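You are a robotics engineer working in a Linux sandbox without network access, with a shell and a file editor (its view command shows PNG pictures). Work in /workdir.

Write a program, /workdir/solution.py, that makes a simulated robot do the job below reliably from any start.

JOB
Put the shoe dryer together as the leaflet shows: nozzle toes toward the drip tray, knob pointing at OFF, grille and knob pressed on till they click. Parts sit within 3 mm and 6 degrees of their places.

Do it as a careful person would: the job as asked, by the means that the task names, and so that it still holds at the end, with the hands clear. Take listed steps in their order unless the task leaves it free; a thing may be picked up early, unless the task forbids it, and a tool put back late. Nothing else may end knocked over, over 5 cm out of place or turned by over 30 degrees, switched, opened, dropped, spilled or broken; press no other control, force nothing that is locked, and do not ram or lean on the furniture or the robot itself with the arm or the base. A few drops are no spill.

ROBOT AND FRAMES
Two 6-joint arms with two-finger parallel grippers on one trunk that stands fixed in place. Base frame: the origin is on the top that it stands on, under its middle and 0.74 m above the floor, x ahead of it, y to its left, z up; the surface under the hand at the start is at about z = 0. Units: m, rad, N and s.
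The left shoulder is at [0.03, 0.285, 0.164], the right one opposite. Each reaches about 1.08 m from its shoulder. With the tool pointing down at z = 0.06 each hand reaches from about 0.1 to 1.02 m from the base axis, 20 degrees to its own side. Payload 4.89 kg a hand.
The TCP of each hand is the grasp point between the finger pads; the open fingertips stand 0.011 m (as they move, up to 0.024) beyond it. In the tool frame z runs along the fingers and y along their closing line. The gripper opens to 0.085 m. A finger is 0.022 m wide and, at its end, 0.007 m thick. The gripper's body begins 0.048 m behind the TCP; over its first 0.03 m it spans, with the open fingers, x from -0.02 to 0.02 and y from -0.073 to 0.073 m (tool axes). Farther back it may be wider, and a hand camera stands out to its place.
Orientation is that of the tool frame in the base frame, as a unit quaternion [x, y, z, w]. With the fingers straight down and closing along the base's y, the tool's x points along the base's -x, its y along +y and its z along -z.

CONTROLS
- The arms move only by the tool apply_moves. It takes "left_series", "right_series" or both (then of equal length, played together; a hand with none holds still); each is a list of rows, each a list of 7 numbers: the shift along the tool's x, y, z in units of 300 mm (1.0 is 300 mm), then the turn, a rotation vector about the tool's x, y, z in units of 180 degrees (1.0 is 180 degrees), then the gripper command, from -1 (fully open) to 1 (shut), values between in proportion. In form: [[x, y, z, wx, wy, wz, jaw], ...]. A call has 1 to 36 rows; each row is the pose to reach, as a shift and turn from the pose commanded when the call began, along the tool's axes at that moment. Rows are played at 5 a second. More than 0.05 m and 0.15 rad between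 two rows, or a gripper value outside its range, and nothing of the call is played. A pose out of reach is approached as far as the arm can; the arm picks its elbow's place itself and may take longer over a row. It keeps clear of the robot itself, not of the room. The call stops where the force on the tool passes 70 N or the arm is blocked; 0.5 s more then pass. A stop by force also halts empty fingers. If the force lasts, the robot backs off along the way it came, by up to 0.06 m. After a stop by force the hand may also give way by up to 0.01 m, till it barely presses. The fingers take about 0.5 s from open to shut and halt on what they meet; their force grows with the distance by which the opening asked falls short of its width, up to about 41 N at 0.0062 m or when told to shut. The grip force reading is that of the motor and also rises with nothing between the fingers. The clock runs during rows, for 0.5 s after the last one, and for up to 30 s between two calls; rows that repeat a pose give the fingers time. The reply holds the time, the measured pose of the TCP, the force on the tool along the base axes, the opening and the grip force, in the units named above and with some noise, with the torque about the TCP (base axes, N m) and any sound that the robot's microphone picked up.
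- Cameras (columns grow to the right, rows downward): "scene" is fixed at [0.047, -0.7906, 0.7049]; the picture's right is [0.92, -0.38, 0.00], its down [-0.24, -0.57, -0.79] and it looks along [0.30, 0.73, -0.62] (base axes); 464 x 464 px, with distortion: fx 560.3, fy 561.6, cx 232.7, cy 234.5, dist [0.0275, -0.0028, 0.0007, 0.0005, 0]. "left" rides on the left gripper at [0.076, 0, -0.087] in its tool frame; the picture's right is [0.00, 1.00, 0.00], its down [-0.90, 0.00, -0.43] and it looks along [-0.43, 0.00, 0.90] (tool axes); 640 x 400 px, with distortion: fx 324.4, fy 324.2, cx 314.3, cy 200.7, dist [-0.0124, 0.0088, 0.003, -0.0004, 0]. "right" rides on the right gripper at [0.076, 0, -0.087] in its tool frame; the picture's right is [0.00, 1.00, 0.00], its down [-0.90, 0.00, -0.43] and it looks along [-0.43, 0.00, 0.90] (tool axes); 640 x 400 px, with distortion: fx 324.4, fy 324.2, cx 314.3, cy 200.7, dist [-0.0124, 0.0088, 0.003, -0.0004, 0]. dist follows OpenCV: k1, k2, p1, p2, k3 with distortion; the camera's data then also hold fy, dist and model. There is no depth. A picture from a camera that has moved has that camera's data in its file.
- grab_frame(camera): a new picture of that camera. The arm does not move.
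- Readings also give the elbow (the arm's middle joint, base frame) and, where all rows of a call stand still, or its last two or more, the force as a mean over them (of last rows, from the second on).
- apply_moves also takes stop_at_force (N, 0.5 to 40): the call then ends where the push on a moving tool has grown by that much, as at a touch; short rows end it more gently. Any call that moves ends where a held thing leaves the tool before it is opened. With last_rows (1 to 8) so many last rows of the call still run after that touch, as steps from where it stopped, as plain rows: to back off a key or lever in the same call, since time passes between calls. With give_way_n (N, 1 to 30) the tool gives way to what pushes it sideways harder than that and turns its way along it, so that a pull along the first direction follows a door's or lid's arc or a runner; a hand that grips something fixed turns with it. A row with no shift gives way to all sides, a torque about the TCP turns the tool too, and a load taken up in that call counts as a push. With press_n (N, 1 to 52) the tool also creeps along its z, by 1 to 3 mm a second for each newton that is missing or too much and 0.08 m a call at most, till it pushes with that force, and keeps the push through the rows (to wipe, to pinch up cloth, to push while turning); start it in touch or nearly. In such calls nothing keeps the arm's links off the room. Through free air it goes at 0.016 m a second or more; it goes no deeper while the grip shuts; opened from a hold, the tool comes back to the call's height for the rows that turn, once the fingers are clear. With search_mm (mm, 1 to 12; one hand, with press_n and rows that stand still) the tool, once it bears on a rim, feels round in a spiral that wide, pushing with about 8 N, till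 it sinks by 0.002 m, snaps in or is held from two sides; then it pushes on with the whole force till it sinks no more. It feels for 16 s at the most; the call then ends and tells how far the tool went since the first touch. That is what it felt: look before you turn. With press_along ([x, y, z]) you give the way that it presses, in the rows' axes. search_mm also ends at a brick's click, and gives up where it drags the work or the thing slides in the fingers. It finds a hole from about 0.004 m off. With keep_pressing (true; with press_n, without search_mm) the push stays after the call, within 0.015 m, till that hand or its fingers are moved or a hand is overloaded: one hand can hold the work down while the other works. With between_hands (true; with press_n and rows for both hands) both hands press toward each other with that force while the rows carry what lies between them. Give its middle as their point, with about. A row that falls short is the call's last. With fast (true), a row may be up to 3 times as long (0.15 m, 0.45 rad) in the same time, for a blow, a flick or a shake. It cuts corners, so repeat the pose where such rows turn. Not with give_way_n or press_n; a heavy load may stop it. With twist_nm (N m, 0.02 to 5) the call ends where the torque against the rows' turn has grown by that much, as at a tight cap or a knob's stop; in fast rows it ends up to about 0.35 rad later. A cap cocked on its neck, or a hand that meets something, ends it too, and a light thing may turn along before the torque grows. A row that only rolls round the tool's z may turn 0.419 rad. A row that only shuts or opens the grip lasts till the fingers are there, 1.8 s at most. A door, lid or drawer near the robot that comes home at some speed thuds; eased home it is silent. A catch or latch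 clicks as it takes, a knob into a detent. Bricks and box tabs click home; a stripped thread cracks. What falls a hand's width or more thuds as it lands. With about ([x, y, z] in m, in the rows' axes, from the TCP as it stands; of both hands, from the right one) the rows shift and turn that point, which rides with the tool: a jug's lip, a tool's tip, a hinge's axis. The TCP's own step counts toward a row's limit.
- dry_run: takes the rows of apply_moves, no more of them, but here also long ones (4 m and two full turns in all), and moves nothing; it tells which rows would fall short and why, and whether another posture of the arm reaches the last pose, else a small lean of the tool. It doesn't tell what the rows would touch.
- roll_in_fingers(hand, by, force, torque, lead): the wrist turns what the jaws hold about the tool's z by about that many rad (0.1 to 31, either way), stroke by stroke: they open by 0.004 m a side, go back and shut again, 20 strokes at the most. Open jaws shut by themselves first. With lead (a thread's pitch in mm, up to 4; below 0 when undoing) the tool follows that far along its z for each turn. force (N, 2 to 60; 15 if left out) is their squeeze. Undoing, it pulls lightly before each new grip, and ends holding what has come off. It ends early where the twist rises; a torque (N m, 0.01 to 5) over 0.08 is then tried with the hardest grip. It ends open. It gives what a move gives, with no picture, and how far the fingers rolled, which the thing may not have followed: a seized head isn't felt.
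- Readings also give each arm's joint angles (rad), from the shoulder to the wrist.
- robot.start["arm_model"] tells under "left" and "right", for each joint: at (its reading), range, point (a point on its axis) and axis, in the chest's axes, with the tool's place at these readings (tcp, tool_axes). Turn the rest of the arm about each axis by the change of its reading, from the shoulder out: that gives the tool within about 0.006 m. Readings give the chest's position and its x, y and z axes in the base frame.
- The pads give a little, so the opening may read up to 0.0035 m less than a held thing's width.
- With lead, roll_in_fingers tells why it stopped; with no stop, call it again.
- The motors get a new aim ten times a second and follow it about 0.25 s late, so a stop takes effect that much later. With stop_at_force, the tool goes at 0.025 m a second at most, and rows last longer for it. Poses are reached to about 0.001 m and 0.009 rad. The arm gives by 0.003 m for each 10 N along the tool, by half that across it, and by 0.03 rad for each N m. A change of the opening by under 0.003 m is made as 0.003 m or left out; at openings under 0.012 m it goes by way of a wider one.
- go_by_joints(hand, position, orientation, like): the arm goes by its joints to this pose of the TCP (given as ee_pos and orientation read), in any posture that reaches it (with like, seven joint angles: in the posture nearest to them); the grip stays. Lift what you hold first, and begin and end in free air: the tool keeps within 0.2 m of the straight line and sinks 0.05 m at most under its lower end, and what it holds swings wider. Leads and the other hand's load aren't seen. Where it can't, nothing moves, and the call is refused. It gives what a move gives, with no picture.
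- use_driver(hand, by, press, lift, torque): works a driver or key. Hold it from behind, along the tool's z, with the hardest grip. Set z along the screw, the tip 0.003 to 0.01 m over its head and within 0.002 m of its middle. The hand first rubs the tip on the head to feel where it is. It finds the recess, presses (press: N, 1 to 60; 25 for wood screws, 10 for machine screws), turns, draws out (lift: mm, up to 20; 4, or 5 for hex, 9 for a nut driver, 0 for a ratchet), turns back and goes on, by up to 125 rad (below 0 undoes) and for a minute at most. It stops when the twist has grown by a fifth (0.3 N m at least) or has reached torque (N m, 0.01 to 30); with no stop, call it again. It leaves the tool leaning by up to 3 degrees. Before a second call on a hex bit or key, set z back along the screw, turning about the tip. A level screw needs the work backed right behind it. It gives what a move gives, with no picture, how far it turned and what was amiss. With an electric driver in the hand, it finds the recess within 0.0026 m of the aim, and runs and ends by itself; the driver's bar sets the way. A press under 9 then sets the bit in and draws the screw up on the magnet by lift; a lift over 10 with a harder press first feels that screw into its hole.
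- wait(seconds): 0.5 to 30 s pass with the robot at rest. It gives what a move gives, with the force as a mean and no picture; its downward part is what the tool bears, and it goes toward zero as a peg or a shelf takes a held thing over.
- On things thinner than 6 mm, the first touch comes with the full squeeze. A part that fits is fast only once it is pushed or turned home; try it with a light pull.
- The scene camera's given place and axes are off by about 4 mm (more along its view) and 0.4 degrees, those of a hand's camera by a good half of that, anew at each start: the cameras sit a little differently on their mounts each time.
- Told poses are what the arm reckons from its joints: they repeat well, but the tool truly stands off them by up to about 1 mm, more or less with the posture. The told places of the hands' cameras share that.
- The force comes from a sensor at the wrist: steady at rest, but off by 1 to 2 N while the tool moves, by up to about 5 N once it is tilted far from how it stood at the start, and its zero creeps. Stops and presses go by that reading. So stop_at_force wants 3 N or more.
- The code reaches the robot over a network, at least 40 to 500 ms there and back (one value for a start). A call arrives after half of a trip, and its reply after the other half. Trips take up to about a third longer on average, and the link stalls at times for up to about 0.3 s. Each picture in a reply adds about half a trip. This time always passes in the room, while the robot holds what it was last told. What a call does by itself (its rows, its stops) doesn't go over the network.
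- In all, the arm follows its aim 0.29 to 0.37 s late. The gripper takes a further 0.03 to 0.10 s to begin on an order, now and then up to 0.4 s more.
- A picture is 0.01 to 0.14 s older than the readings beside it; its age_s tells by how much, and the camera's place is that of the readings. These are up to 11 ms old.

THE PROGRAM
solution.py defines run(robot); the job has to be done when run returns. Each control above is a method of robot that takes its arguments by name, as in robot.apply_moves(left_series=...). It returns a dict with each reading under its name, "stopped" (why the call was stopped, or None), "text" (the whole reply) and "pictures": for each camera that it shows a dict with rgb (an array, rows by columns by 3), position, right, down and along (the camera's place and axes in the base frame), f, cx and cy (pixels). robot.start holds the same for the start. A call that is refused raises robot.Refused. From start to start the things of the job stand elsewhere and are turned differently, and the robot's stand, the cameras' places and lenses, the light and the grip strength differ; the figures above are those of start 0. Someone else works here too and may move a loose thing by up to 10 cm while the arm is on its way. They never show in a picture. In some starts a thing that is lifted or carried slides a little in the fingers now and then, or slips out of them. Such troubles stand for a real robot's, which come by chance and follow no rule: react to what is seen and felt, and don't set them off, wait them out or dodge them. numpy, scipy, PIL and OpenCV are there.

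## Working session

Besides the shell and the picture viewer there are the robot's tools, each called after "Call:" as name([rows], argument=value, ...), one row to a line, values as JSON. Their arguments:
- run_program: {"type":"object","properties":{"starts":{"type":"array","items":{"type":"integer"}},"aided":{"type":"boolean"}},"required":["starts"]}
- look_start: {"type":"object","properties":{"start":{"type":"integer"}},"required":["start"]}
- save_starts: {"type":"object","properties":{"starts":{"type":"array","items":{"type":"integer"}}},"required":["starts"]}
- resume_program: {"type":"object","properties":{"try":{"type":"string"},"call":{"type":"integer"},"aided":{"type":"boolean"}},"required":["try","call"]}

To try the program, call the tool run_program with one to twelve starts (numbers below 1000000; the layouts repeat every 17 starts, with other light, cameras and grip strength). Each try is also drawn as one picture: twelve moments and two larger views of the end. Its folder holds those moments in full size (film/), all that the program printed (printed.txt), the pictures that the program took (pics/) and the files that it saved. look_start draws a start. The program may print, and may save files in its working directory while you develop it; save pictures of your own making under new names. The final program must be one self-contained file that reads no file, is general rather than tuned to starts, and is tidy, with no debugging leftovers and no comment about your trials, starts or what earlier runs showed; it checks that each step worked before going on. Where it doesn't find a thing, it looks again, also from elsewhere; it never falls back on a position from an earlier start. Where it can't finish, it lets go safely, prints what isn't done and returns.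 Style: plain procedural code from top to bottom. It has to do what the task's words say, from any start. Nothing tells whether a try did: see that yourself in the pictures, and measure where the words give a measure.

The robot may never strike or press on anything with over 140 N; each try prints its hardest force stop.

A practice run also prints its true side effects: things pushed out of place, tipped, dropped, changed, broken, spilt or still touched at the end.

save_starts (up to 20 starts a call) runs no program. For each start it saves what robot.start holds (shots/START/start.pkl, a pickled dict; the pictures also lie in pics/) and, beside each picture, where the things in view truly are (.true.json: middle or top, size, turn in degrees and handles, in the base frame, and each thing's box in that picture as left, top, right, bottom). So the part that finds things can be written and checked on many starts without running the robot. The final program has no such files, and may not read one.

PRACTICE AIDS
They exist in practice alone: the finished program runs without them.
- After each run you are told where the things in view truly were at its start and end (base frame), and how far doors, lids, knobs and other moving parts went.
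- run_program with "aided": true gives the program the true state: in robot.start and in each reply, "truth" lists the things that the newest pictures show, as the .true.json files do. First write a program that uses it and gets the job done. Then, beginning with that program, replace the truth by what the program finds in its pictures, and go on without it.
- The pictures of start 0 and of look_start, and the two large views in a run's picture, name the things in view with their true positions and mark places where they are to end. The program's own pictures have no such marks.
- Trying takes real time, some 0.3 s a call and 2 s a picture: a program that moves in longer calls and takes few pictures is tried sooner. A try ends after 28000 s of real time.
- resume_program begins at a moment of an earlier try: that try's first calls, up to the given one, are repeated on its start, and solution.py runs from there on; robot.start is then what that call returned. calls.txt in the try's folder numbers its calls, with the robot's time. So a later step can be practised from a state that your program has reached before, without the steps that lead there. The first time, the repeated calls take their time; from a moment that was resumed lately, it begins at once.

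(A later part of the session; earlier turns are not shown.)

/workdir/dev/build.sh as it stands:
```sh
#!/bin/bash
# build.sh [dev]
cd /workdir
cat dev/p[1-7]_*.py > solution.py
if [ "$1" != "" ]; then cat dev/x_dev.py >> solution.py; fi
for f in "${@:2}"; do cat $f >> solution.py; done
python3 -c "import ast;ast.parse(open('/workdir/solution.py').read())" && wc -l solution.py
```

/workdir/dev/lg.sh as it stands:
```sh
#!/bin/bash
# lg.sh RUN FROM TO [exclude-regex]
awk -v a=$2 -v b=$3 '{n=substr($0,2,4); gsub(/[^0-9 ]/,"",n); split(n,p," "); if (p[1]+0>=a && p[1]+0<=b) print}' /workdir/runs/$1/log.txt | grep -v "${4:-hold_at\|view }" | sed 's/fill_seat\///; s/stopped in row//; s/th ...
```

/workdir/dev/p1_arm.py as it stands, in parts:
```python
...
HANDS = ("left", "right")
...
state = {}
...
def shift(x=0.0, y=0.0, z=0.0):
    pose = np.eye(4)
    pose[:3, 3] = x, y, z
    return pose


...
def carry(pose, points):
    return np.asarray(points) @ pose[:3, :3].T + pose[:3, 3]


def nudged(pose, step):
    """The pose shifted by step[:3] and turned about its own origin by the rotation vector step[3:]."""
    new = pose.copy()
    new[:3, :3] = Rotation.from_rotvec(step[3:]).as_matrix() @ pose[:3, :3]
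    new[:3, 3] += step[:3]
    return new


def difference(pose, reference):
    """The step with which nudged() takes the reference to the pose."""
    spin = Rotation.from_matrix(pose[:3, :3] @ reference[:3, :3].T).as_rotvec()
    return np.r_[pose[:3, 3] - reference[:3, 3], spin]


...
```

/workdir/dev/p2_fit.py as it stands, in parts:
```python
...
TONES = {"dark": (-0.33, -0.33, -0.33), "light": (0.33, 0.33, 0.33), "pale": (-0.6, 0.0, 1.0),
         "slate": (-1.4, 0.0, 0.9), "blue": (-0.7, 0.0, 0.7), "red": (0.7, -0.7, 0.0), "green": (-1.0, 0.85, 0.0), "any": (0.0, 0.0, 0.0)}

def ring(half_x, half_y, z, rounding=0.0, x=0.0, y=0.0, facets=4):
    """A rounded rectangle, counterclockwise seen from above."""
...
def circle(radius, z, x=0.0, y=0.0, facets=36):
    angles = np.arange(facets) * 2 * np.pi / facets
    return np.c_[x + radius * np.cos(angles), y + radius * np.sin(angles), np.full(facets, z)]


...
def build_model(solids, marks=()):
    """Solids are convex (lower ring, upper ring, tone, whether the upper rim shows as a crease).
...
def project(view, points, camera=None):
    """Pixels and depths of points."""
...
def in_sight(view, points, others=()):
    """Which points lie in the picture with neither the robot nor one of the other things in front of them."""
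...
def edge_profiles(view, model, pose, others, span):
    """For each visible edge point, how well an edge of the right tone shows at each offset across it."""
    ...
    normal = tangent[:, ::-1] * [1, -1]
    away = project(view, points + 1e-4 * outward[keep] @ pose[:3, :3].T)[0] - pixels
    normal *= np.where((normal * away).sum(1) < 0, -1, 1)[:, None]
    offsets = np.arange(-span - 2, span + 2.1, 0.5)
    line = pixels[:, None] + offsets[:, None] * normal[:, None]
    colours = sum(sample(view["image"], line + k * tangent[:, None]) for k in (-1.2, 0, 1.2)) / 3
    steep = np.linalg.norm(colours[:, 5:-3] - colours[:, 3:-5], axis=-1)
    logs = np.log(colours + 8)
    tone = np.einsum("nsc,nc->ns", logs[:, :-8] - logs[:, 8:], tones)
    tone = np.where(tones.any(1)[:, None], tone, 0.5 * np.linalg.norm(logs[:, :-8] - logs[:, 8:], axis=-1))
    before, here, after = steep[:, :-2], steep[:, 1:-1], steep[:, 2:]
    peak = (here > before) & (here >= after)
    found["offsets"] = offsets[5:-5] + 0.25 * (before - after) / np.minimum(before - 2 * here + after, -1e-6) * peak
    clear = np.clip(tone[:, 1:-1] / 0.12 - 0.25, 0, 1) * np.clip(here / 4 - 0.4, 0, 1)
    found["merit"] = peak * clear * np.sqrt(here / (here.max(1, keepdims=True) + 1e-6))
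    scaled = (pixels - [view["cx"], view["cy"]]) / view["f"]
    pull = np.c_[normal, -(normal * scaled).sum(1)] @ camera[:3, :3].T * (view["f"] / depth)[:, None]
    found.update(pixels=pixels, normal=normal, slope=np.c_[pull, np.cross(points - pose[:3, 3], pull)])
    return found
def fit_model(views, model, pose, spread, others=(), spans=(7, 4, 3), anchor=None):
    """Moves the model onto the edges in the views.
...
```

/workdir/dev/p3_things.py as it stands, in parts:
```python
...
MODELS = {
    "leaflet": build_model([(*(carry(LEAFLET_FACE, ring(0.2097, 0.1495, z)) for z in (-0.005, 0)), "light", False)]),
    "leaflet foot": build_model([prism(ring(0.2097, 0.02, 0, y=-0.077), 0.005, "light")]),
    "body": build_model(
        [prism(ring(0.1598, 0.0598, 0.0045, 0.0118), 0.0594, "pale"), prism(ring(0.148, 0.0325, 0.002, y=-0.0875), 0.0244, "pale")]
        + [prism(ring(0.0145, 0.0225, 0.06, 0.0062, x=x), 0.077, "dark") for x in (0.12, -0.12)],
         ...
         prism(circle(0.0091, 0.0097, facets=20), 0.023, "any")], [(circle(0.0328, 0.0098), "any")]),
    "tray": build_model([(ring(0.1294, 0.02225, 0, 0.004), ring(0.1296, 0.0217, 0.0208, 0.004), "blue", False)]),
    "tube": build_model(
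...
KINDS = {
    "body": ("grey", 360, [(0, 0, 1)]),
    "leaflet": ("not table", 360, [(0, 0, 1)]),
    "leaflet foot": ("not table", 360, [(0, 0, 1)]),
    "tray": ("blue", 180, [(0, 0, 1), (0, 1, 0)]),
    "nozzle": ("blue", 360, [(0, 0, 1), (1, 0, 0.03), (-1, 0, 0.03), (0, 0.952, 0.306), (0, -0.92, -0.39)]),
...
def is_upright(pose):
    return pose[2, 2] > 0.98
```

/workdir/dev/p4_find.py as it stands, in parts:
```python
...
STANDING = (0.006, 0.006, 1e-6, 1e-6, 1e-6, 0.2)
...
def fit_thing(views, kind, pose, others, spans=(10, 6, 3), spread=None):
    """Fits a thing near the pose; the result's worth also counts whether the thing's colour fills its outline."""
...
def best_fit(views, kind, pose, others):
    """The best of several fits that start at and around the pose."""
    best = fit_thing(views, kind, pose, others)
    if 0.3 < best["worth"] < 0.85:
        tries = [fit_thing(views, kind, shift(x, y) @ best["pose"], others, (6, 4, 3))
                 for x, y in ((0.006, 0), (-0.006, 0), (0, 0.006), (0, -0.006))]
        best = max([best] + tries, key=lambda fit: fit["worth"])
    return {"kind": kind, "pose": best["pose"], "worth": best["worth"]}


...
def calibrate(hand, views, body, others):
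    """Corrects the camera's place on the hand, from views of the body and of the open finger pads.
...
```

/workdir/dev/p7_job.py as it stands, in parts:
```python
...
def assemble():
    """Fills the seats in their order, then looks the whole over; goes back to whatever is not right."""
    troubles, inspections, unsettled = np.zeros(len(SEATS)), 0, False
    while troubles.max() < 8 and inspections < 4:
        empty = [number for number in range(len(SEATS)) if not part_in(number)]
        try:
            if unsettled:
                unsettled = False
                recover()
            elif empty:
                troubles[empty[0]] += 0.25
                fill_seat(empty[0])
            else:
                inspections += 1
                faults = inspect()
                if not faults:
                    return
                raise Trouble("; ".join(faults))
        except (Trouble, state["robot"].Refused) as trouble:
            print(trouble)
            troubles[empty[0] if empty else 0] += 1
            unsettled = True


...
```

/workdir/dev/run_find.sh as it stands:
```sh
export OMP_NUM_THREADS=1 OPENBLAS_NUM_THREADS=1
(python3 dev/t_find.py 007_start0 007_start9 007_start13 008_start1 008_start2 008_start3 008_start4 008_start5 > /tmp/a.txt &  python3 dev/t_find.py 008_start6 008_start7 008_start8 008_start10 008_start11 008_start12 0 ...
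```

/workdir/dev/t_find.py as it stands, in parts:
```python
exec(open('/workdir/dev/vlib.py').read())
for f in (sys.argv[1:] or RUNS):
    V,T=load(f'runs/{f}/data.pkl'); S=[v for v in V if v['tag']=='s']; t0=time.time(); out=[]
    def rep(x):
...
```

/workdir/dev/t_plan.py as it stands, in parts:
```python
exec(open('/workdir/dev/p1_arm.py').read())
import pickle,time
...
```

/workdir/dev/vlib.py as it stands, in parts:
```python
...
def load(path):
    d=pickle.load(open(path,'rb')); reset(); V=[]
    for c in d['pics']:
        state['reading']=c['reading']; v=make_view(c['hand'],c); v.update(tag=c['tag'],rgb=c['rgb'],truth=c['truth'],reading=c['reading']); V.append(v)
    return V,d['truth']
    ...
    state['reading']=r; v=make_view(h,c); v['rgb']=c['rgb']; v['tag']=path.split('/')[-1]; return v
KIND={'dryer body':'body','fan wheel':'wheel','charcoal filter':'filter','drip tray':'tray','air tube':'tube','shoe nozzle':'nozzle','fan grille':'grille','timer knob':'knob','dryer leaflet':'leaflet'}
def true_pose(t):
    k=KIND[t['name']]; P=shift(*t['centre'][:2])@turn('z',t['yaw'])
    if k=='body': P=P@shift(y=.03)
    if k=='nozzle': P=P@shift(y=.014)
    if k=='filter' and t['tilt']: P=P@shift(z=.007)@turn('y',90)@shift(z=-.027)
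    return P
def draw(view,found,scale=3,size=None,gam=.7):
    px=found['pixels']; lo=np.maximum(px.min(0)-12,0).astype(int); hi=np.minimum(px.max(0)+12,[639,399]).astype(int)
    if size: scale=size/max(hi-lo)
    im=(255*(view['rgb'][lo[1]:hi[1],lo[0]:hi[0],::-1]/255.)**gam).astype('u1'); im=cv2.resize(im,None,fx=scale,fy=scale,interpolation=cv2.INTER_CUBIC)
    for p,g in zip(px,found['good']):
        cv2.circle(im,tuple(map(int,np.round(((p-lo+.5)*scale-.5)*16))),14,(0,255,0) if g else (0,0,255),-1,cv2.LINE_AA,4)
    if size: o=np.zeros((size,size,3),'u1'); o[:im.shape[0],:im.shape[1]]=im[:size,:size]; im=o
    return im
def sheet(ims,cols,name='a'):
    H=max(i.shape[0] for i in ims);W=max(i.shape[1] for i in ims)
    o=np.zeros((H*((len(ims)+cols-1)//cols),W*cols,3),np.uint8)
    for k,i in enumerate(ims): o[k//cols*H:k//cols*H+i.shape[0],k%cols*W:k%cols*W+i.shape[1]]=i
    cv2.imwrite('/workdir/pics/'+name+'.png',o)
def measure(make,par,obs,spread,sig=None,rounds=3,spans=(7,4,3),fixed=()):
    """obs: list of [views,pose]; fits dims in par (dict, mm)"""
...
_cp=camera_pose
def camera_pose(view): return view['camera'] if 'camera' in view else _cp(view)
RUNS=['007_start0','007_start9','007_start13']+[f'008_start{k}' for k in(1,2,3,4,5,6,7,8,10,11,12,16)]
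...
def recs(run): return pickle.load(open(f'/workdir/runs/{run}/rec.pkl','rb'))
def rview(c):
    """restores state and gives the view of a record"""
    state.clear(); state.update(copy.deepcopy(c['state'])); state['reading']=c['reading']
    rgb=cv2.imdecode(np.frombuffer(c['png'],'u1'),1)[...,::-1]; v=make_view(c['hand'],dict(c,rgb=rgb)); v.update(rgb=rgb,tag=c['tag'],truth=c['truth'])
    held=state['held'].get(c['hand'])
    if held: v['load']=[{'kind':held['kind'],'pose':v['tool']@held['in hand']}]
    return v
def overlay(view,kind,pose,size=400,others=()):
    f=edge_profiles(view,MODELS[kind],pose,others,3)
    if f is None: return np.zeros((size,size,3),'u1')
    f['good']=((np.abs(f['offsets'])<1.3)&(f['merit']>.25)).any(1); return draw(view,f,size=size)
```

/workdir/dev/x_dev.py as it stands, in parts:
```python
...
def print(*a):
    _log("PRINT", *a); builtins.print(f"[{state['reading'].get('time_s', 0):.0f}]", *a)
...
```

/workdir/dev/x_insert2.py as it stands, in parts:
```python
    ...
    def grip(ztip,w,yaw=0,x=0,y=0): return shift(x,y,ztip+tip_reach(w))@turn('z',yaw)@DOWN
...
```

View /workdir/pics/a.png

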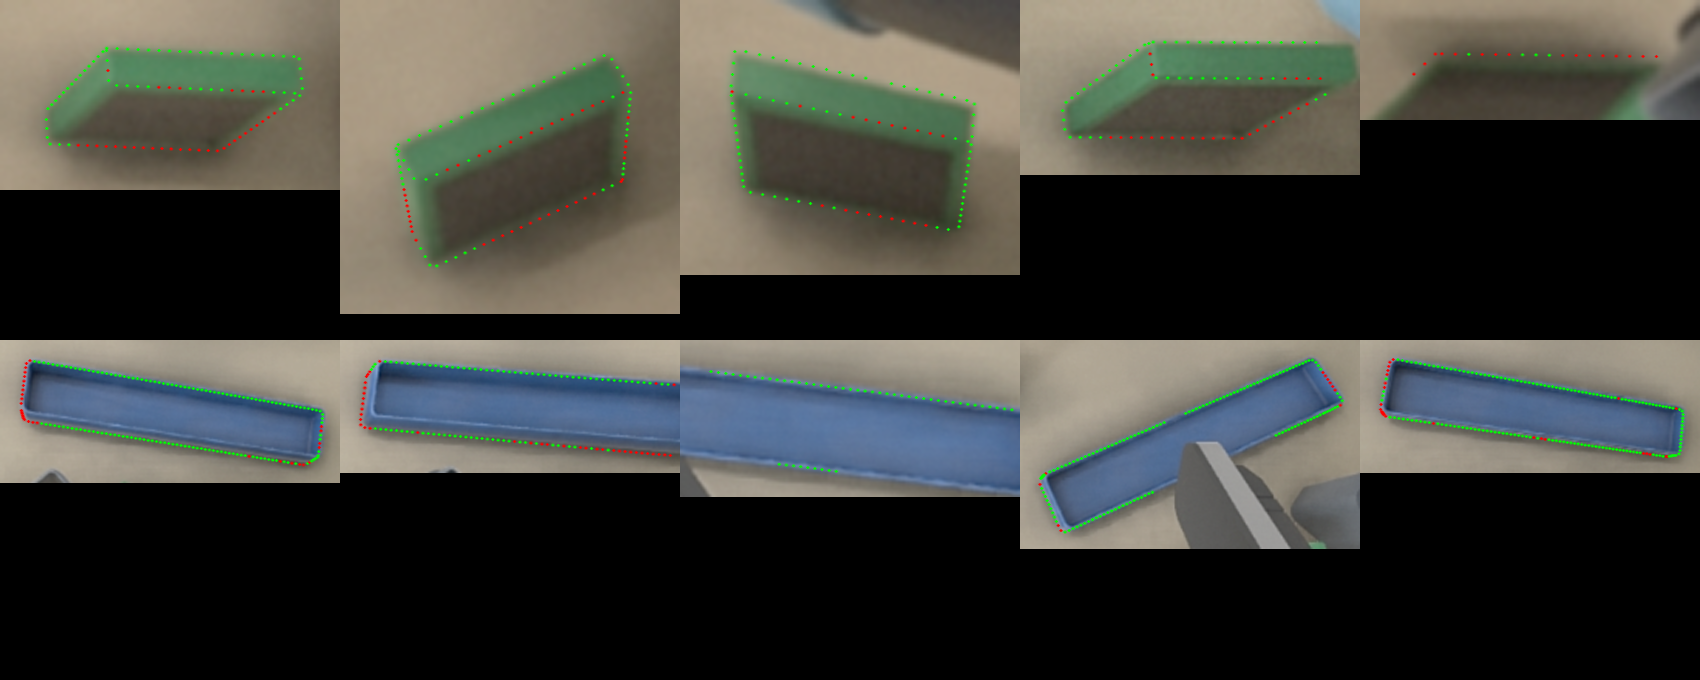

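```bash
cd /workdir; cat > dev/t2.py <<'EOF'
exec(open('/workdir/dev/vlib.py').read())
ims=[]
def crop(v,kind,pose,pt,half=26,size=340):
    f=edge_profiles(v,MODELS[kind],pose,(),3); c=project(v,carry(pose,pt))[0]
    if f is None or not in_sight(v,carry(pose,[pt]))[0]: return []
    lo=np.round(c-half).astype(int); k=size/(2*half)
    im=cv2.warpAffine((255*(v['rgb'][...,::-1]/255.)**.8).astype('u1'),np.array([[k,0,k*(.5-lo[0])-.5],[0,k,k*(.5-lo[1])-.5]]),(size,size),flags=cv2.INTER_CUBIC)
    for p in f['pixels']: cv2.circle(im,tuple(map(int,np.round(((p-lo+.5)*k-.5)*16))),18,(0,0,255),-1,cv2.LINE_AA,4)
    return [im]
for f in('008_start8','008_start2'):
    V,T=load(f'runs/{f}/data.pkl'); B=true_pose([t for t in T if t['name']=='dryer body'][0]); known=[{'kind':KIND[t['name']],'pose':true_pose(t)} for t in T if t['name'] in KIND]
    print([t for t in T if 'tray' in t['name']])
    for h in HANDS: B,s=calibrate(h,[v for v in V if v['hand']==h and v['tag'] in('s','body')],B,[k for k in known if k['kind']=='leaflet'])
    p=[k for k in known if k['kind']=='tray'][0]; a=[]
    for v in sorted(V,key=lambda v:np.linalg.norm(camera_pose(v)[:3,3]-p['pose'][:3,3])):
        for x in(.125,-.125): a+=crop(v,'tray',p['pose'],(x,0,.011),36)
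    ims+=a[:5]
sheet(ims,5)
EOF
python3 dev/t2.py
```

```text
[{'name': 'drip tray', 'centre': [0.266, 0.36, 0.011], 'size': [0.26, 0.045, 0.022], 'yaw': -97.0, 'tilt': 0, 'foot_top_z': [0.0, 0.022]}]
[{'name': 'drip tray', 'centre': [0.259, 0.277, 0.011], 'size': [0.26, 0.045, 0.022], 'yaw': -77.0, 'tilt': 0, 'foot_top_z': [0.0, 0.022]}]
```

View /workdir/pics/a.png

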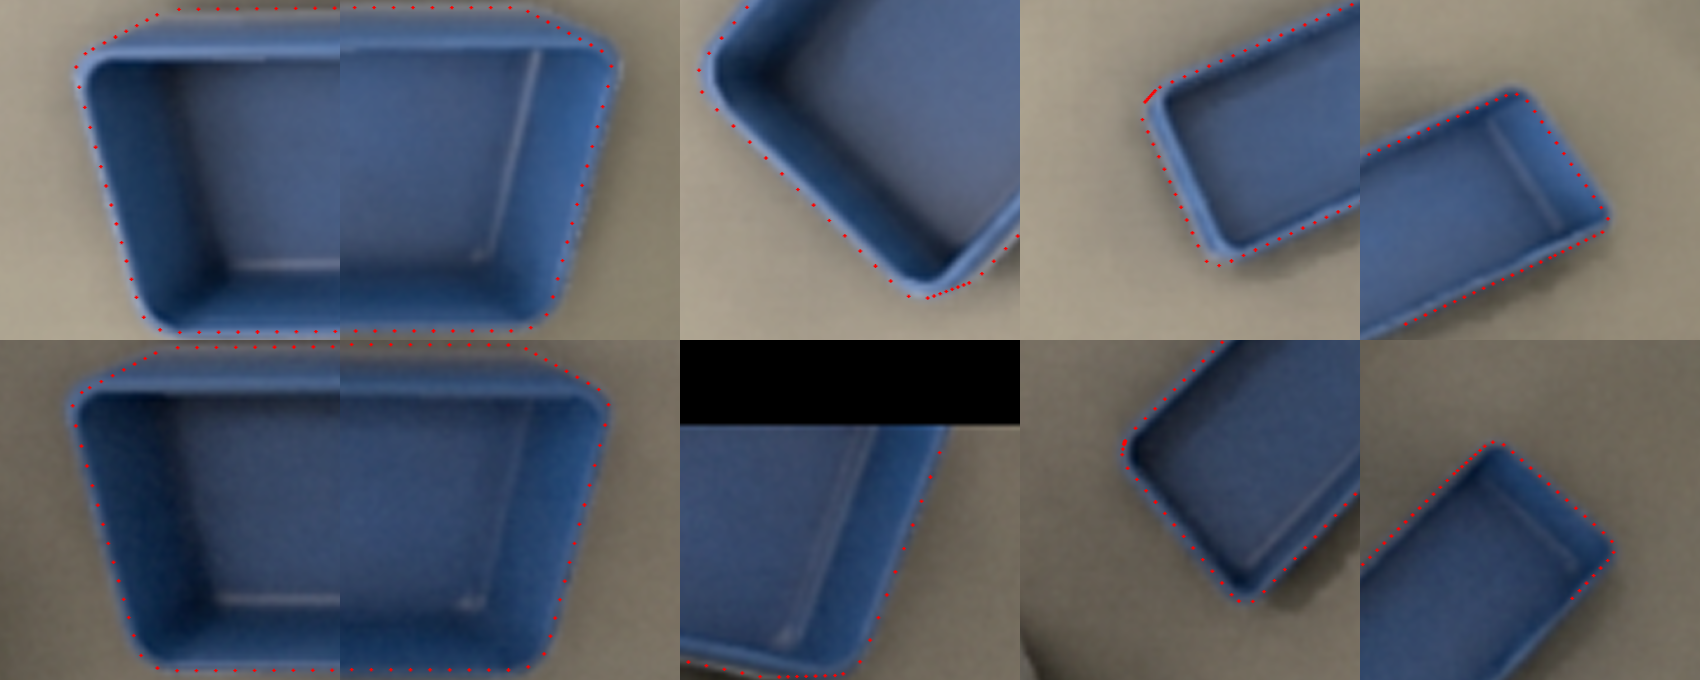

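```bash
cd /workdir; cat > dev/m_tray.py <<'EOF'
exec(open('/workdir/dev/vlib.py').read())
obs=[];obf=[];obk=[]
for f in RUNS[:12]:
    V,T=load(f'runs/{f}/data.pkl'); B=true_pose([t for t in T if t['name']=='dryer body'][0]); known=[{'kind':KIND[t['name']],'pose':true_pose(t)} for t in T if t['name'] in KIND]
    for h in HANDS: B,s=calibrate(h,[v for v in V if v['hand']==h and v['tag'] in('s','body')],B,[k for k in known if k['kind']=='leaflet'])
    for v in V: v['camera']=_cp(v)
    for kind,o in(('tray',obs),('filter',obf),('knob',obk)):
        p=[k for k in known if k['kind']==kind][0]
        vs=[v for v in V if np.linalg.norm(v['camera'][:3,3]-p['pose'][:3,3])<.36 and in_sight(v,p['pose'][None,:3,3])[0]]
        if vs and is_upright(p['pose']): o.append([vs,p['pose']])
S=(.002,.002,1e-6,1e-6,1e-6,.05)
par=dict(a0=129.4,b0=22.25,a=129.6,b=21.9,h=21.2,r=4,ia=127.3,ib=19.7,ih=21.2,ir=3)
res=measure(lambda p:build_model([(ring(p['a0'],p['b0'],0,p['r']),ring(p['a'],p['b'],p['h'],p['r']),'blue',False)],[(ring(p['ia'],p['ib'],p['ih'],p['ir']),'dark')]),par,obs,S,spans=(3,3))
ims=[draw(v,f,size=420) for r,o in zip(res,obs) for v,f in list(zip(o[0],r['each']))[-1:] if f]
sheet(ims[:8],4)
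EOF
python3 dev/m_tray.py
```

```text
a0=130.62(0.53) b0=22.37(0.08) a=130.58(0.21) b=22.59(0.15) h=19.59(0.30) r=5.85(0.61) ia=127.55(0.21) ib=20.06(0.09) ih=21.81(0.16) ir=1.88(0.99) support 0.68
```

```bash
cd /workdir; cat > dev/ed.py <<'EOF'
def sub(f,a,b,n=1):
    f='/workdir/dev/'+f; s=open(f).read(); assert s.count(a)>=1,(f,a); open(f,'w').write(s.replace(a,b) if n==0 else s.replace(a,b,n))
def cut(f,a,b,new):
    f='/workdir/dev/'+f; s=open(f).read(); i=s.index(a); j=s.index(b,i) if b else len(s); open(f,'w').write(s[:i]+new+s[j:])
P1,P2,P3,P4,P5,P6,P7,XD='p1_arm.py','p2_fit.py','p3_things.py','p4_find.py','p5_plan.py','p6_look.py','p7_job.py','x_dev.py'
EOF
python3 - <<'EOF'
exec(open('/workdir/dev/ed.py').read())
sub(P2,'''    tone = np.einsum("nsc,nc->ns", logs[:, :-8] - logs[:, 8:], tones)
    tone = np.where(tones.any(1)[:, None], tone, 0.5 * np.linalg.norm(logs[:, :-8] - logs[:, 8:], axis=-1))
''','''    level = np.einsum("nsc,nc->ns", logs, tones)
    tone = np.where(tones.any(1)[:, None], level[:, :-8] - level[:, 8:], 0.5 * np.linalg.norm(logs[:, :-8] - logs[:, 8:], axis=-1))
    still_inside = (level - np.minimum.accumulate(level[:, ::-1], 1)[:, ::-1])[:, 8:]
    tone *= np.where((tones == TONES["blue"]).all(1)[:, None], np.clip(2.2 - still_inside / 0.14, 0, 1), 1)
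''')
sub(P2,'"green": (-1.0, 0.85, 0.0)','"green": (-1.1, 0.8, -0.05)')
cut(P4,'''    if 0.3 < best["worth"] < 0.85:''','''    return {"kind": kind''','''    if 0.2 < best["worth"] < 0.85:
        tries = [fit_thing(views, kind, shift(x, y) @ best["pose"], others, (6, 4, 3))
                 for x, y in ((0.006, 0), (-0.006, 0), (0, 0.006), (0, -0.006))]
        if KINDS[kind][1] and best["worth"] < 0.7:
            tries += [fit_thing(views, kind, nudged(pose, np.array([0, 0, 0, 0, 0, yaw])), others, (16, 10, 6, 3)) for yaw in (-0.45, 0, 0.45)]
        best = max([best] + tries, key=lambda fit: fit["worth"])
''')
sub(P3,"(ring(0.1294, 0.02225, 0, 0.004), ring(0.1296, 0.0217, 0.0208, 0.004)","(ring(0.1297, 0.0223, 0, 0.005), ring(0.13, 0.0223, 0.0208, 0.005)")
EOF
export OMP_NUM_THREADS=1 OPENBLAS_NUM_THREADS=1; bash dev/run_find.sh | sed 's/| cal [0-9.]* //g; s/| \[[0-9. ]*\] //'
sed -i "s/^par=dict.*/par=dict(a0=129.7,b0=22.3,a=130,b=22.3,h=20.8,r=5)/; s/,\[(ring(p\['ia'\].*'dark')\])/)/" dev/m_tray.py; python3 dev/m_tray.py
```

```text
start0 bo 0.76 | le 0.82 3.8/-0.0 | tr 0.88 | no 0.94 | no 0.98 | wh 0.98 | fi 0.80 | gr 0.80 | tu 0.86 | tu 0.84 | tu 0.81 | tu 0.80 | (extra 0.37) | kn 0.96 [ 4.9  0.6  1.  18.1]
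start9 bo 0.58 3.0/0.3 | le 0.68 | tr 0.90 | no 0.94 | no 0.95 | wh 0.97 | fi 0.89 | gr 0.89 | (extra 0.34) | tu 0.89 | tu 0.99 | tu 0.87 | tu 0.85 | (extra 0.39) | kn 0.97 [ 4.8  0.6  0.9 12.4]
start13 bo 0.75 2.7/-0.0 | le 0.61 | tr 0.83 2.1/0.1 | no 0.96 | no 0.99 | wh 0.98 | fi 0.72 | gr 0.92 | (extra 0.31) | tu 0.95 | tu 0.90 | tu 0.92 | tu 0.82 | (extra 0.33) | kn 0.97 [ 4.9  0.6  0.9 14.3]
start1 bo 0.73 | le 0.74 | tr 0.87 2.6/0.3 | no 0.99 | no 0.92 | wh 0.99 | fi 0.81 | gr 0.91 | (extra 0.32) | tu 0.90 | tu 0.94 | tu 0.94 | tu 0.86 | (extra 0.45) | kn 0.98 [ 3.9  0.6  0.9 12.2]
start2 bo 0.59 2.9/-0.1 | le 0.92 2.6/0.0 | tr 0.91 | no 0.98 | no 0.98 | wh 0.98 | fi 0.85 | (extra 0.46) | gr 0.94 | (extra 0.31) | tu 0.92 | tu 0.86 | tu 0.85 | tu 0.83 | (extra 0.44) | kn 0.98 [ 5.6  0.6  0.9 11.3]
start3 bo 0.68 2.4/-0.2 | le 1.00 4.1/0.2 !!! | tr 0.91 | no 0.98 | no 0.91 | wh 0.94 | fi 0.86 | gr 0.85 | (extra 0.35) | tu 0.89 | tu 0.87 | tu 0.85 | tu 0.85 | (extra 0.39) | kn 0.98 | (extra 0.35) [ 4.3  0.6  0.9 17. ]
start4 bo 0.62 2.3/0.6 | le 0.81 | tr 0.84 | no 0.92 | no 0.88 | wh 0.95 | fi 0.81 | gr 0.88 | (extra 0.31) | tu 0.94 | tu 0.89 | tu 0.85 | tu 0.84 | (extra 0.42) | kn 1.00 [ 4.7  0.6  0.8 14.3]
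start5 bo 0.62 | le 0.65 5.1/0.1 !!! | tr 0.89 2.0/-0.4 | no 0.96 | no 0.98 | wh 0.96 | fi 0.78 | gr 0.90 | tu 0.88 | tu 0.86 | tu 0.86 | tu 0.85 | (extra 0.39) | kn 0.98 | (extra 0.37) [ 4.4  0.6  0.9 16.6]
start6 bo 0.78 2.5/-0.2 | le 1.00 | tr 0.80 | no 0.91 | no 0.98 | wh 0.96 | fi 0.80 | gr 0.82 | tu 0.93 | tu 0.86 | tu 0.82 | tu 0.81 | (extra 0.39) | kn 0.96 [ 4.9  0.6  1.  13.4]
start7 bo 0.67 3.4/0.0 | le 0.76 4.6/0.1 !!! | tr 0.85 | no 0.99 | no 0.95 | wh 0.93 | fi 0.77 | gr 0.84 | (extra 0.36) | tu 0.85 | tu 0.85 | tu 0.77 | tu 0.70 | (extra 0.38) | kn 0.98 [ 4.7  0.7  0.9 18.9]
start8 bo 0.75 4.2/0.4 !!! | le 0.73 4.2/0.3 !!! | tr 0.84 3.9/0.5 | no 0.86 | no 0.85 | wh 0.95 | fi 0.74 | (extra 0.47) | gr 0.87 | tu 0.93 | tu 0.91 | tu 0.87 | tu 0.79 | (extra 0.44) | kn 0.92 [ 4.9  0.6  0.9 14.5]
start10 bo 0.63 3.4/-0.5 | le 0.56 3.8/0.4 | tr 0.90 | no 0.95 | no 0.98 | wh 0.97 | fi 0.86 | gr 0.80 | (extra 0.32) | tu 0.95 | tu 0.88 | tu 0.87 | tu 0.79 | (extra 0.41) | kn 0.98 [ 4.3  0.6  0.8 17.5]
start11 bo 0.72 | le 0.96 2.6/-0.3 | tr 0.79 | no 0.97 | no 0.87 | wh 0.96 | fi 0.42 32.3/-5.3 LY !!! | (extra 0.42) | gr 0.79 | tu 0.88 | tu 0.86 | tu 0.83 | tu 0.81 | (extra 0.44) | kn 0.98 [ 4.6  0.6  0.9 19.3]
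start12 bo 0.58 2.7/0.4 | le 0.55 4.1/0.3 !!! | tr 0.93 | no 0.96 | no 0.94 | wh 0.97 | fi 0.89 0.4/4.8 LY !!! | (extra 0.43) | gr 0.90 | tu 0.93 | tu 0.95 | tu 0.97 | tu 0.83 | (extra 0.43) | kn 0.98 | (extra 0.47) [ 5.7  0.6  0.9 13.1]
start16 bo 0.74 2.1/-0.3 | le 0.96 2.6/-0.1 | tr 0.92 | no 0.96 | no 0.91 | wh 0.96 | fi 0.78 | gr 0.93 | (extra 0.38) | tu 0.96 | tu 0.96 | tu 0.98 | tu 0.88 | (extra 0.45) | kn 0.96 [ 5.5  0.5  0.8 12.3]
a0=131.36(0.50) b0=21.93(0.06) a=130.65(0.20) b=23.15(0.15) h=19.58(0.27) r=7.45(0.53) support 0.98
```

```bash
cd /workdir; cat > dev/t2.py <<'EOF'
exec(open('/workdir/dev/vlib.py').read())
for f in('008_start8','008_start1'):
    V,T=load(f'runs/{f}/data.pkl'); B=true_pose([t for t in T if t['name']=='dryer body'][0]); known=[{'kind':KIND[t['name']],'pose':true_pose(t)} for t in T if t['name'] in KIND]
    for h in HANDS: B,s=calibrate(h,[v for v in V if v['hand']==h and v['tag'] in('s','body')],B,[k for k in known if k['kind']=='leaflet']); print(h,(difference(state['mount'][h],state['told mount'][h])*1000).round(1))
    p=[k for k in known if k['kind']=='tray'][0]
    for v in V:
        tt=[t for t in v['truth'] if 'tray' in t['name']]
        fit=fit_model([v],MODELS['tray'],p['pose'],STANDING,[k for k in known if k is not p],(6,4,3))
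        if fit['seen']>.5:
            o=[]
            for k in known:
                g=fit_model([v],MODELS[k['kind']],k['pose'],STANDING,[j for j in known if k is not j],(6,4,3))
                if g['seen']>.6 and k is not p and np.linalg.norm(k['pose'][:2,3]-p['pose'][:2,3])<.25: o.append(k['kind'][:2]+str((difference(g['pose'],k['pose'])[:2]*1000).round(1)))
            print(v['tag'],v['hand'],camera_pose(v)[:3,3].round(2),(difference(fit['pose'],p['pose'])[[0,1,5]]*1000).round(1),round(fit['support'],2),tt and tt[0]['centre'],*o)
EOF
python3 dev/t2.py
```

```text
left [ 0.5  0.5 -1.3 -1.  -0.9  5. ]
right [ 2.9  0.2  0.6 -0.1 -0.7  0.4]
s left [0.42 0.27 0.46] [-0.3  2.6  7.6] 0.97 [0.266, 0.36, 0.011] fi[-0.8  0.8] tu[-0.9  1. ] tu[-0.3  0.8] tu[-0.8  0.9]
s left [0.45 0.08 0.46] [-0.6  2.5 12. ] 0.98 [0.266, 0.36, 0.011] fi[-0.2  2.1] tu[-0.4  1.7] tu[-0.6  1.2]
s left [0.26 0.16 0.4 ] [0.1 1.2 4.3] 0.95 [0.266, 0.36, 0.011] tu[-0.9  0.4]
s left [0.32 0.27 0.44] [-0.3  2.   8.5] 0.93 [0.266, 0.36, 0.011] fi[-0.8  0.7] tu[-0.4  0.3] tu[-1.7  0.2]
s right [ 0.45 -0.08  0.46] [ 1.1  2.9 13.9] 0.91 [0.266, 0.36, 0.011] fi[1.5 2. ] tu[1.2 1.5] tu[1.3 1.6]
hover charcoal filter left [0.32 0.27 0.23] [-1.  -0.2  5.7] 0.91 [0.266, 0.36, 0.011] fi[-0.4  0.6] tu[-0.6  0.7] tu[-0.1  0.6]
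hover drip tray left [0.19 0.37 0.23] [-0.1  0.9  5. ] 0.94 [0.266, 0.36, 0.011] fi[-0.3 -0.1]
left [-0.1  0.2  0.3 -1.8 -0.9  3. ]
right [-0.   1.  -3.8  1.2 -6.6  4. ]
s left [0.42 0.27 0.46] [1.  0.4 8.9] 0.94 [0.29, 0.404, 0.011] fi[-0.7  2.6] tu[ 0.2 -0. ] tu[0.5 0.3]
s left [0.45 0.08 0.46] [0.2 2.  8.3] 0.99 [0.29, 0.404, 0.011] tu[0.  0.1] tu[0.4 0.6]
s left [0.26 0.16 0.4 ] [ 1.2  1.1 12. ] 0.88 [0.29, 0.404, 0.011] fi[0.3 0.2]
s left [0.32 0.27 0.44] [1.2 0.3 3. ] 0.89 [0.29, 0.404, 0.011] fi[0.3 0.3] tu[0.5 0.2]
s right [ 0.45 -0.08  0.46] [ 0.7  2.9 -4.5] 0.99 [0.29, 0.404, 0.011] tu[-0.1  0.5]
```

```bash
cd /workdir; python3 - <<'EOF'
exec(open('/workdir/dev/ed.py').read())
cut(P2,'''    level = np.einsum''','''    before, here, after''','''    tone = np.einsum("nsc,nc->ns", logs[:, :-8] - logs[:, 8:], tones)
    tone = np.where(tones.any(1)[:, None], tone, 0.5 * np.linalg.norm(logs[:, :-8] - logs[:, 8:], axis=-1))
''')
sub(P7,"troubles.max() < 8","troubles.max() < 5")
EOF
dev/build.sh dev
```

```text
1906 solution.py
```

Call:
run_program(starts=[5,0,8,11,12,6], aided=true)

```text
start 5: the program ran to its end; ended at 540 s after 275 calls; force stops 0; side effects: none; picture: runs/013_start5/film.png
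truly, at the start (base frame, m): dryer body middle [0.303, 0.053, 0.04], turned -90.0 degrees; fan wheel middle [0.354, -0.205, 0.014], turned -9.0 degrees; charcoal filter middle [0.455, 0.4, 0.027], turned 106.0 degrees; drip tray middle [0.24, 0.384, 0.011], turned -75.0 degrees; air tube middle [0.453, -0.016, 0.048], turned 141.0 degrees; air tube middle [0.109, 0.17, 0.048], turned 151.0 degrees; air tube middle [0.409, 0.268, 0.048], turned -180.0 degrees; air tube middle [0.441, 0.058, 0.048], turned -5.0 degrees; shoe nozzle middle [0.443, -0.191, 0.049], turned -7.0 degrees; shoe nozzle middle [0.504, -0.33, 0.049], turned -167.0 degrees; fan grille middle [0.199, -0.208, 0.012], turned -49.0 degrees; timer knob middle [0.362, -0.329, 0.01], turned -56.0 degrees; dryer leaflet middle [0.617, 0.053, 0.133], turned -90.0 degrees
truly, at the end (base frame, m): dryer body middle [0.303, 0.053, 0.04], turned -90.0 degrees; charcoal filter middle [0.333, 0.123, 0.049], turned 90.0 degrees; drip tray middle [0.245, 0.054, 0.025], turned -90.0 degrees; air tube middle [0.453, -0.016, 0.048], turned 141.0 degrees; air tube middle [0.409, 0.268, 0.048], turned -180.0 degrees; air tube middle [0.441, 0.058, 0.048], turned -5.0 degrees; shoe nozzle middle [0.443, -0.191, 0.049], turned -7.0 degrees; shoe nozzle middle [0.504, -0.33, 0.049], turned -167.0 degrees; fan grille middle [0.333, 0.053, 0.066], turned -15.0 degrees; timer knob middle [0.323, -0.017, 0.07], turned -92.0 degrees; dryer leaflet middle [0.617, 0.053, 0.133], turned -90.0 degrees
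[314] the tray does not sit right
[327] the tray is not in the fingers
[441] no tray is within reach
[533] no tray is within reach
[540] Not done: tray, tube, tube, tube, tube, nozzle, nozzle
pecks {'filter': 1, 'wheel': 1, 'knob': 1, 'grille': 1, 'tray': 1} views 91 calls 275 real 564 cpu 32

start 0: the program ran to its end; ended at 1153 s after 527 calls; force stops 0; side effects: none; picture: runs/013_start0/film.png
truly, at the start (base frame, m): dryer body middle [0.316, -0.023, 0.04], turned -87.0 degrees; charcoal filter middle [0.459, 0.239, 0.027], turned 162.0 degrees; drip tray middle [0.409, 0.37, 0.011], turned 1.0 degrees; air tube middle [0.353, 0.224, 0.048], turned -170.0 degrees; air tube middle [0.47, -0.117, 0.048], turned 15.0 degrees; air tube middle [0.164, 0.084, 0.048], turned -147.0 degrees; shoe nozzle middle [0.47, -0.211, 0.049], turned 27.0 degrees; shoe nozzle middle [0.414, -0.324, 0.049], turned -156.0 degrees; fan grille middle [0.205, -0.334, 0.012], turned -172.0 degrees; timer knob middle [0.441, -0.432, 0.01], turned -141.0 degrees; dryer leaflet middle [0.617, -0.047, 0.133], turned -90.0 degrees
truly, at the end (base frame, m): dryer body middle [0.316, -0.023, 0.04], turned -87.0 degrees; charcoal filter middle [0.342, 0.049, 0.049], turned 93.0 degrees; drip tray middle [0.256, -0.026, 0.025], turned 93.0 degrees; air tube middle [0.39, -0.461, 0.048], turned -120.0 degrees; air tube middle [0.352, -0.142, 0.183], turned -87.0 degrees; air tube middle [0.352, -0.142, 0.108], turned -87.0 degrees; air tube middle [0.339, 0.098, 0.108], turned 93.0 degrees; shoe nozzle middle [0.47, -0.211, 0.049], turned 27.0 degrees; shoe nozzle middle [0.414, -0.324, 0.049], turned -156.0 degrees; fan grille middle [0.346, -0.022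, 0.066], turned -139.0 degrees; timer knob middle [0.339, -0.092, 0.07], turned -89.0 degrees
[281] the grille is not in the fingers
[565] a tube has come off
[741] no way to the seat of the tube
[875] no way to the seat of the tube
[1003] no way to the seat of the tube
[1132] no way to the seat of the tube
[1153] Not done: tube, tube, nozzle, nozzle
pecks {'filter': 2, 'wheel': 1, 'knob': 1, 'grille': 1, 'tray': 105, 'tube': 3} views 157 calls 527 real 1064 cpu 59

start 8: the program ran to its end; ended at 961 s after 526 calls; force stops 0; side effects: none; picture: runs/013_start8/film.png
truly, at the start (base frame, m): dryer body middle [0.269, -0.003, 0.04], turned 166.0 degrees; fan wheel middle [0.222, -0.198, 0.014], turned 166.0 degrees; charcoal filter middle [0.356, 0.337, 0.027], turned -26.0 degrees; drip tray middle [0.266, 0.36, 0.011], turned -97.0 degrees; air tube middle [0.359, 0.249, 0.048], turned 41.0 degrees; air tube middle [0.369, 0.417, 0.048], turned -73.0 degrees; air tube middle [0.134, 0.233, 0.048], turned 86.0 degrees; air tube middle [0.425, 0.199, 0.048], turned -5.0 degrees; shoe nozzle middle [0.369, -0.193, 0.049], turned 96.0 degrees; shoe nozzle middle [0.387, -0.299, 0.049], turned -108.0 degrees; fan grille middle [0.109, -0.277, 0.012], turned 148.0 degrees; timer knob middle [0.454, -0.377, 0.01], turned 114.0 degrees; dryer leaflet middle [0.599, -0.016, 0.133], turned -90.0 degrees
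truly, at the end (base frame, m): dryer body middle [0.269, -0.003, 0.04], turned 166.0 degrees; fan wheel middle [0.262, -0.033, 0.036], turned -173.0 degrees; charcoal filter middle [0.33, -0.049, 0.049], turned 166.0 degrees; drip tray middle [0.283, 0.055, 0.025], turned 166.0 degrees; air tube middle [0.379, -0.061, 0.108], turned -14.0 degrees; air tube middle [0.146, -0.004, 0.108], turned 166.0 degrees; air tube middle [0.389, -0.438, 0.048], turned 60.0 degrees; air tube middle [0.146, -0.004, 0.183], turned -14.0 degrees; shoe nozzle middle [0.369, -0.193, 0.049], turned 96.0 degrees; shoe nozzle middle [0.387, -0.299, 0.049], turned -108.0 degrees; fan grille middle [0.262, -0.032, 0.066], turned -177.0 degrees
[234] the knob is not in the fingers
[493] a tube has come off
[615] no way to the seat of the tube
[728] no way to the seat of the tube
[835] no way to the seat of the tube
[943] no way to the seat of the tube
[961] Not done: tube, tube, nozzle, nozzle
pecks {'filter': 205, 'wheel': 1, 'knob': 2, 'grille': 1, 'tray': 3, 'tube': 3} views 160 calls 526 real 1000 cpu 58

start 11: the program ran to its end; ended at 380 s after 228 calls; force stops 0; side effects: none; picture: runs/013_start11/film.png
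truly, at the start (base frame, m): dryer body middle [0.282, -0.067, 0.04], turned 90.0 degrees; fan wheel middle [0.165, -0.506, 0.014], turned -42.0 degrees; charcoal filter middle [0.059, 0.257, 0.027], turned -1.0 degrees; drip tray middle [0.233, 0.263, 0.011], turned -90.0 degrees; air tube middle [0.442, 0.341, 0.048], turned 157.0 degrees; air tube middle [0.137, 0.12, 0.048], turned -57.0 degrees; air tube middle [0.442, -0.014, 0.048], turned -5.0 degrees; air tube middle [0.382, 0.249, 0.048], turned -35.0 degrees; shoe nozzle middle [0.368, -0.284, 0.049], turned -66.0 degrees; shoe nozzle middle [0.489, -0.332, 0.049], turned -172.0 degrees; fan grille middle [0.18, -0.355, 0.012], turned -11.0 degrees; timer knob middle [0.277, -0.382, 0.01], turned 30.0 degrees; dryer leaflet middle [0.616, -0.036, 0.133], turned -91.0 degrees
truly, at the end (base frame, m): dryer body middle [0.282, -0.067, 0.04], turned 90.0 degrees; fan wheel middle [0.165, -0.506, 0.014], turned -42.0 degrees; charcoal filter middle [0.059, 0.257, 0.027], turned -1.0 degrees; drip tray middle [0.233, 0.263, 0.011], turned -90.0 degrees; air tube middle [0.442, 0.341, 0.048], turned 157.0 degrees; air tube middle [0.137, 0.12, 0.048], turned -57.0 degrees; air tube middle [0.442, -0.014, 0.048], turned -5.0 degrees; air tube middle [0.382, 0.249, 0.048], turned -35.0 degrees; shoe nozzle middle [0.368, -0.284, 0.049], turned -66.0 degrees; shoe nozzle middle [0.489, -0.332, 0.049], turned -172.0 degrees; fan grille middle [0.18, -0.355, 0.012], turned -11.0 degrees; timer knob middle [0.277, -0.382, 0.01], turned 30.0 degrees
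[134] no filter is within reach
[214] no filter is within reach
[293] no filter is within reach
[372] no filter is within reach
[380] Not done: filter, wheel, knob, grille, tray, tube, tube, tube, tube, nozzle, nozzle
pecks {} views 100 calls 228 real 429 cpu 47

start 12: the program ran to its end; ended at 1022 s after 557 calls; force stops 0; side effects: none; picture: runs/013_start12/film.png
truly, at the start (base frame, m): dryer body middle [0.272, 0.085, 0.04], turned -89.0 degrees; fan wheel middle [0.082, -0.091, 0.014], turned -163.0 degrees; charcoal filter middle [0.144, 0.242, 0.007], turned 75.0 degrees; drip tray middle [0.216, 0.401, 0.011], turned -95.0 degrees; air tube middle [0.056, 0.182, 0.048], turned 88.0 degrees; air tube middle [0.331, 0.516, 0.048], turned 169.0 degrees; air tube middle [0.413, 0.095, 0.048], turned -74.0 degrees; air tube middle [0.405, 0.334, 0.048], turned 29.0 degrees; shoe nozzle middle [0.209, -0.143, 0.049], turned -87.0 degrees; shoe nozzle middle [0.319, -0.292, 0.049], turned 135.0 degrees; fan grille middle [0.15, -0.282, 0.012], turned 139.0 degrees; dryer leaflet middle [0.565, 0.114, 0.133], turned -91.0 degrees
truly, at the end (base frame, m): dryer body middle [0.272, 0.085, 0.04], turned -89.0 degrees; fan wheel middle [0.302, 0.086, 0.036], turned 106.0 degrees; charcoal filter middle [0.3, 0.155, 0.049], turned -89.0 degrees; drip tray middle [0.212, 0.084, 0.025], turned -89.0 degrees; air tube middle [0.304, -0.035, 0.183], turned 91.0 degrees; air tube middle [0.299, 0.206, 0.108], turned 92.0 degrees; fan grille middle [0.302, 0.085, 0.066], turned 174.0 degrees; timer knob middle [0.293, 0.015, 0.07], turned -86.0 degrees; dryer leaflet middle [0.565, 0.114, 0.133], turned -91.0 degrees
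[125] the right arm was stopped on its way: stopped in row 35 (right hand): the held thing left the tool; the commanded pose is now the measured one
[125] the filter is not in the fingers
[546] a tube has come off
[666] no way to the seat of the tube
[782] no way to the seat of the tube
[893] no way to the seat of the tube
[1004] no way to the seat of the tube
[1022] Not done: tube, tube, nozzle, nozzle
pecks {'filter': 3, 'wheel': 1, 'knob': 2, 'grille': 1, 'tray': 2, 'tube': 3} views 166 calls 557 real 1020 cpu 51

start 6: the program ran to its end; ended at 538 s after 294 calls; force stops 0; side effects: none; picture: runs/013_start6/film.png
truly, at the start (base frame, m): dryer body middle [0.33, -0.056, 0.04], turned -4.0 degrees; fan wheel middle [0.037, -0.28, 0.014], turned -104.0 degrees; charcoal filter middle [0.32, 0.311, 0.027], turned 63.0 degrees; drip tray middle [0.128, 0.217, 0.011], turned -143.0 degrees; air tube middle [0.477, 0.091, 0.048], turned 177.0 degrees; air tube middle [0.381, 0.236, 0.048], turned -144.0 degrees; air tube middle [0.288, 0.223, 0.048], turned -11.0 degrees; air tube middle [0.412, 0.382, 0.048], turned 125.0 degrees; shoe nozzle middle [0.246, -0.219, 0.049], turned 73.0 degrees; shoe nozzle middle [0.4, -0.291, 0.049], turned 129.0 degrees; fan grille middle [0.219, -0.349, 0.012], turned -102.0 degrees; timer knob middle [0.345, -0.465, 0.01], turned 106.0 degrees; dryer leaflet middle [0.617, -0.047, 0.133], turned -90.0 degrees
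truly, at the end (base frame, m): dryer body middle [0.33, -0.056, 0.04], turned -4.0 degrees; fan wheel middle [0.332, -0.026, 0.036], turned -164.0 degrees; charcoal filter middle [0.262, -0.021, 0.049], turned -4.0 degrees; drip tray middle [0.325, -0.11, 0.03], turned 176.0 degrees; air tube middle [0.477, 0.091, 0.048], turned 177.0 degrees; air tube middle [0.381, 0.236, 0.048], turned -144.0 degrees; air tube middle [0.288, 0.223, 0.048], turned -11.0 degrees; air tube middle [0.412, 0.382, 0.048], turned 125.0 degrees; shoe nozzle middle [0.246, -0.219, 0.049], turned 73.0 degrees; shoe nozzle middle [0.4, -0.291, 0.049], turned 129.0 degrees; fan grille middle [0.332, -0.026, 0.066], turned -66.0 degrees; timer knob middle [0.401, -0.041, 0.07], turned -6.0 degrees
[342] the tray does not sit right
[360] the tray is not in the fingers
[453] no tray is within reach
[532] no tray is within reach
[538] Not done: tray, tube, tube, tube, tube, nozzle, nozzle
pecks {'filter': 5, 'wheel': 1, 'knob': 1, 'grille': 1, 'tray': 2} views 91 calls 294 real 606 cpu 38
```

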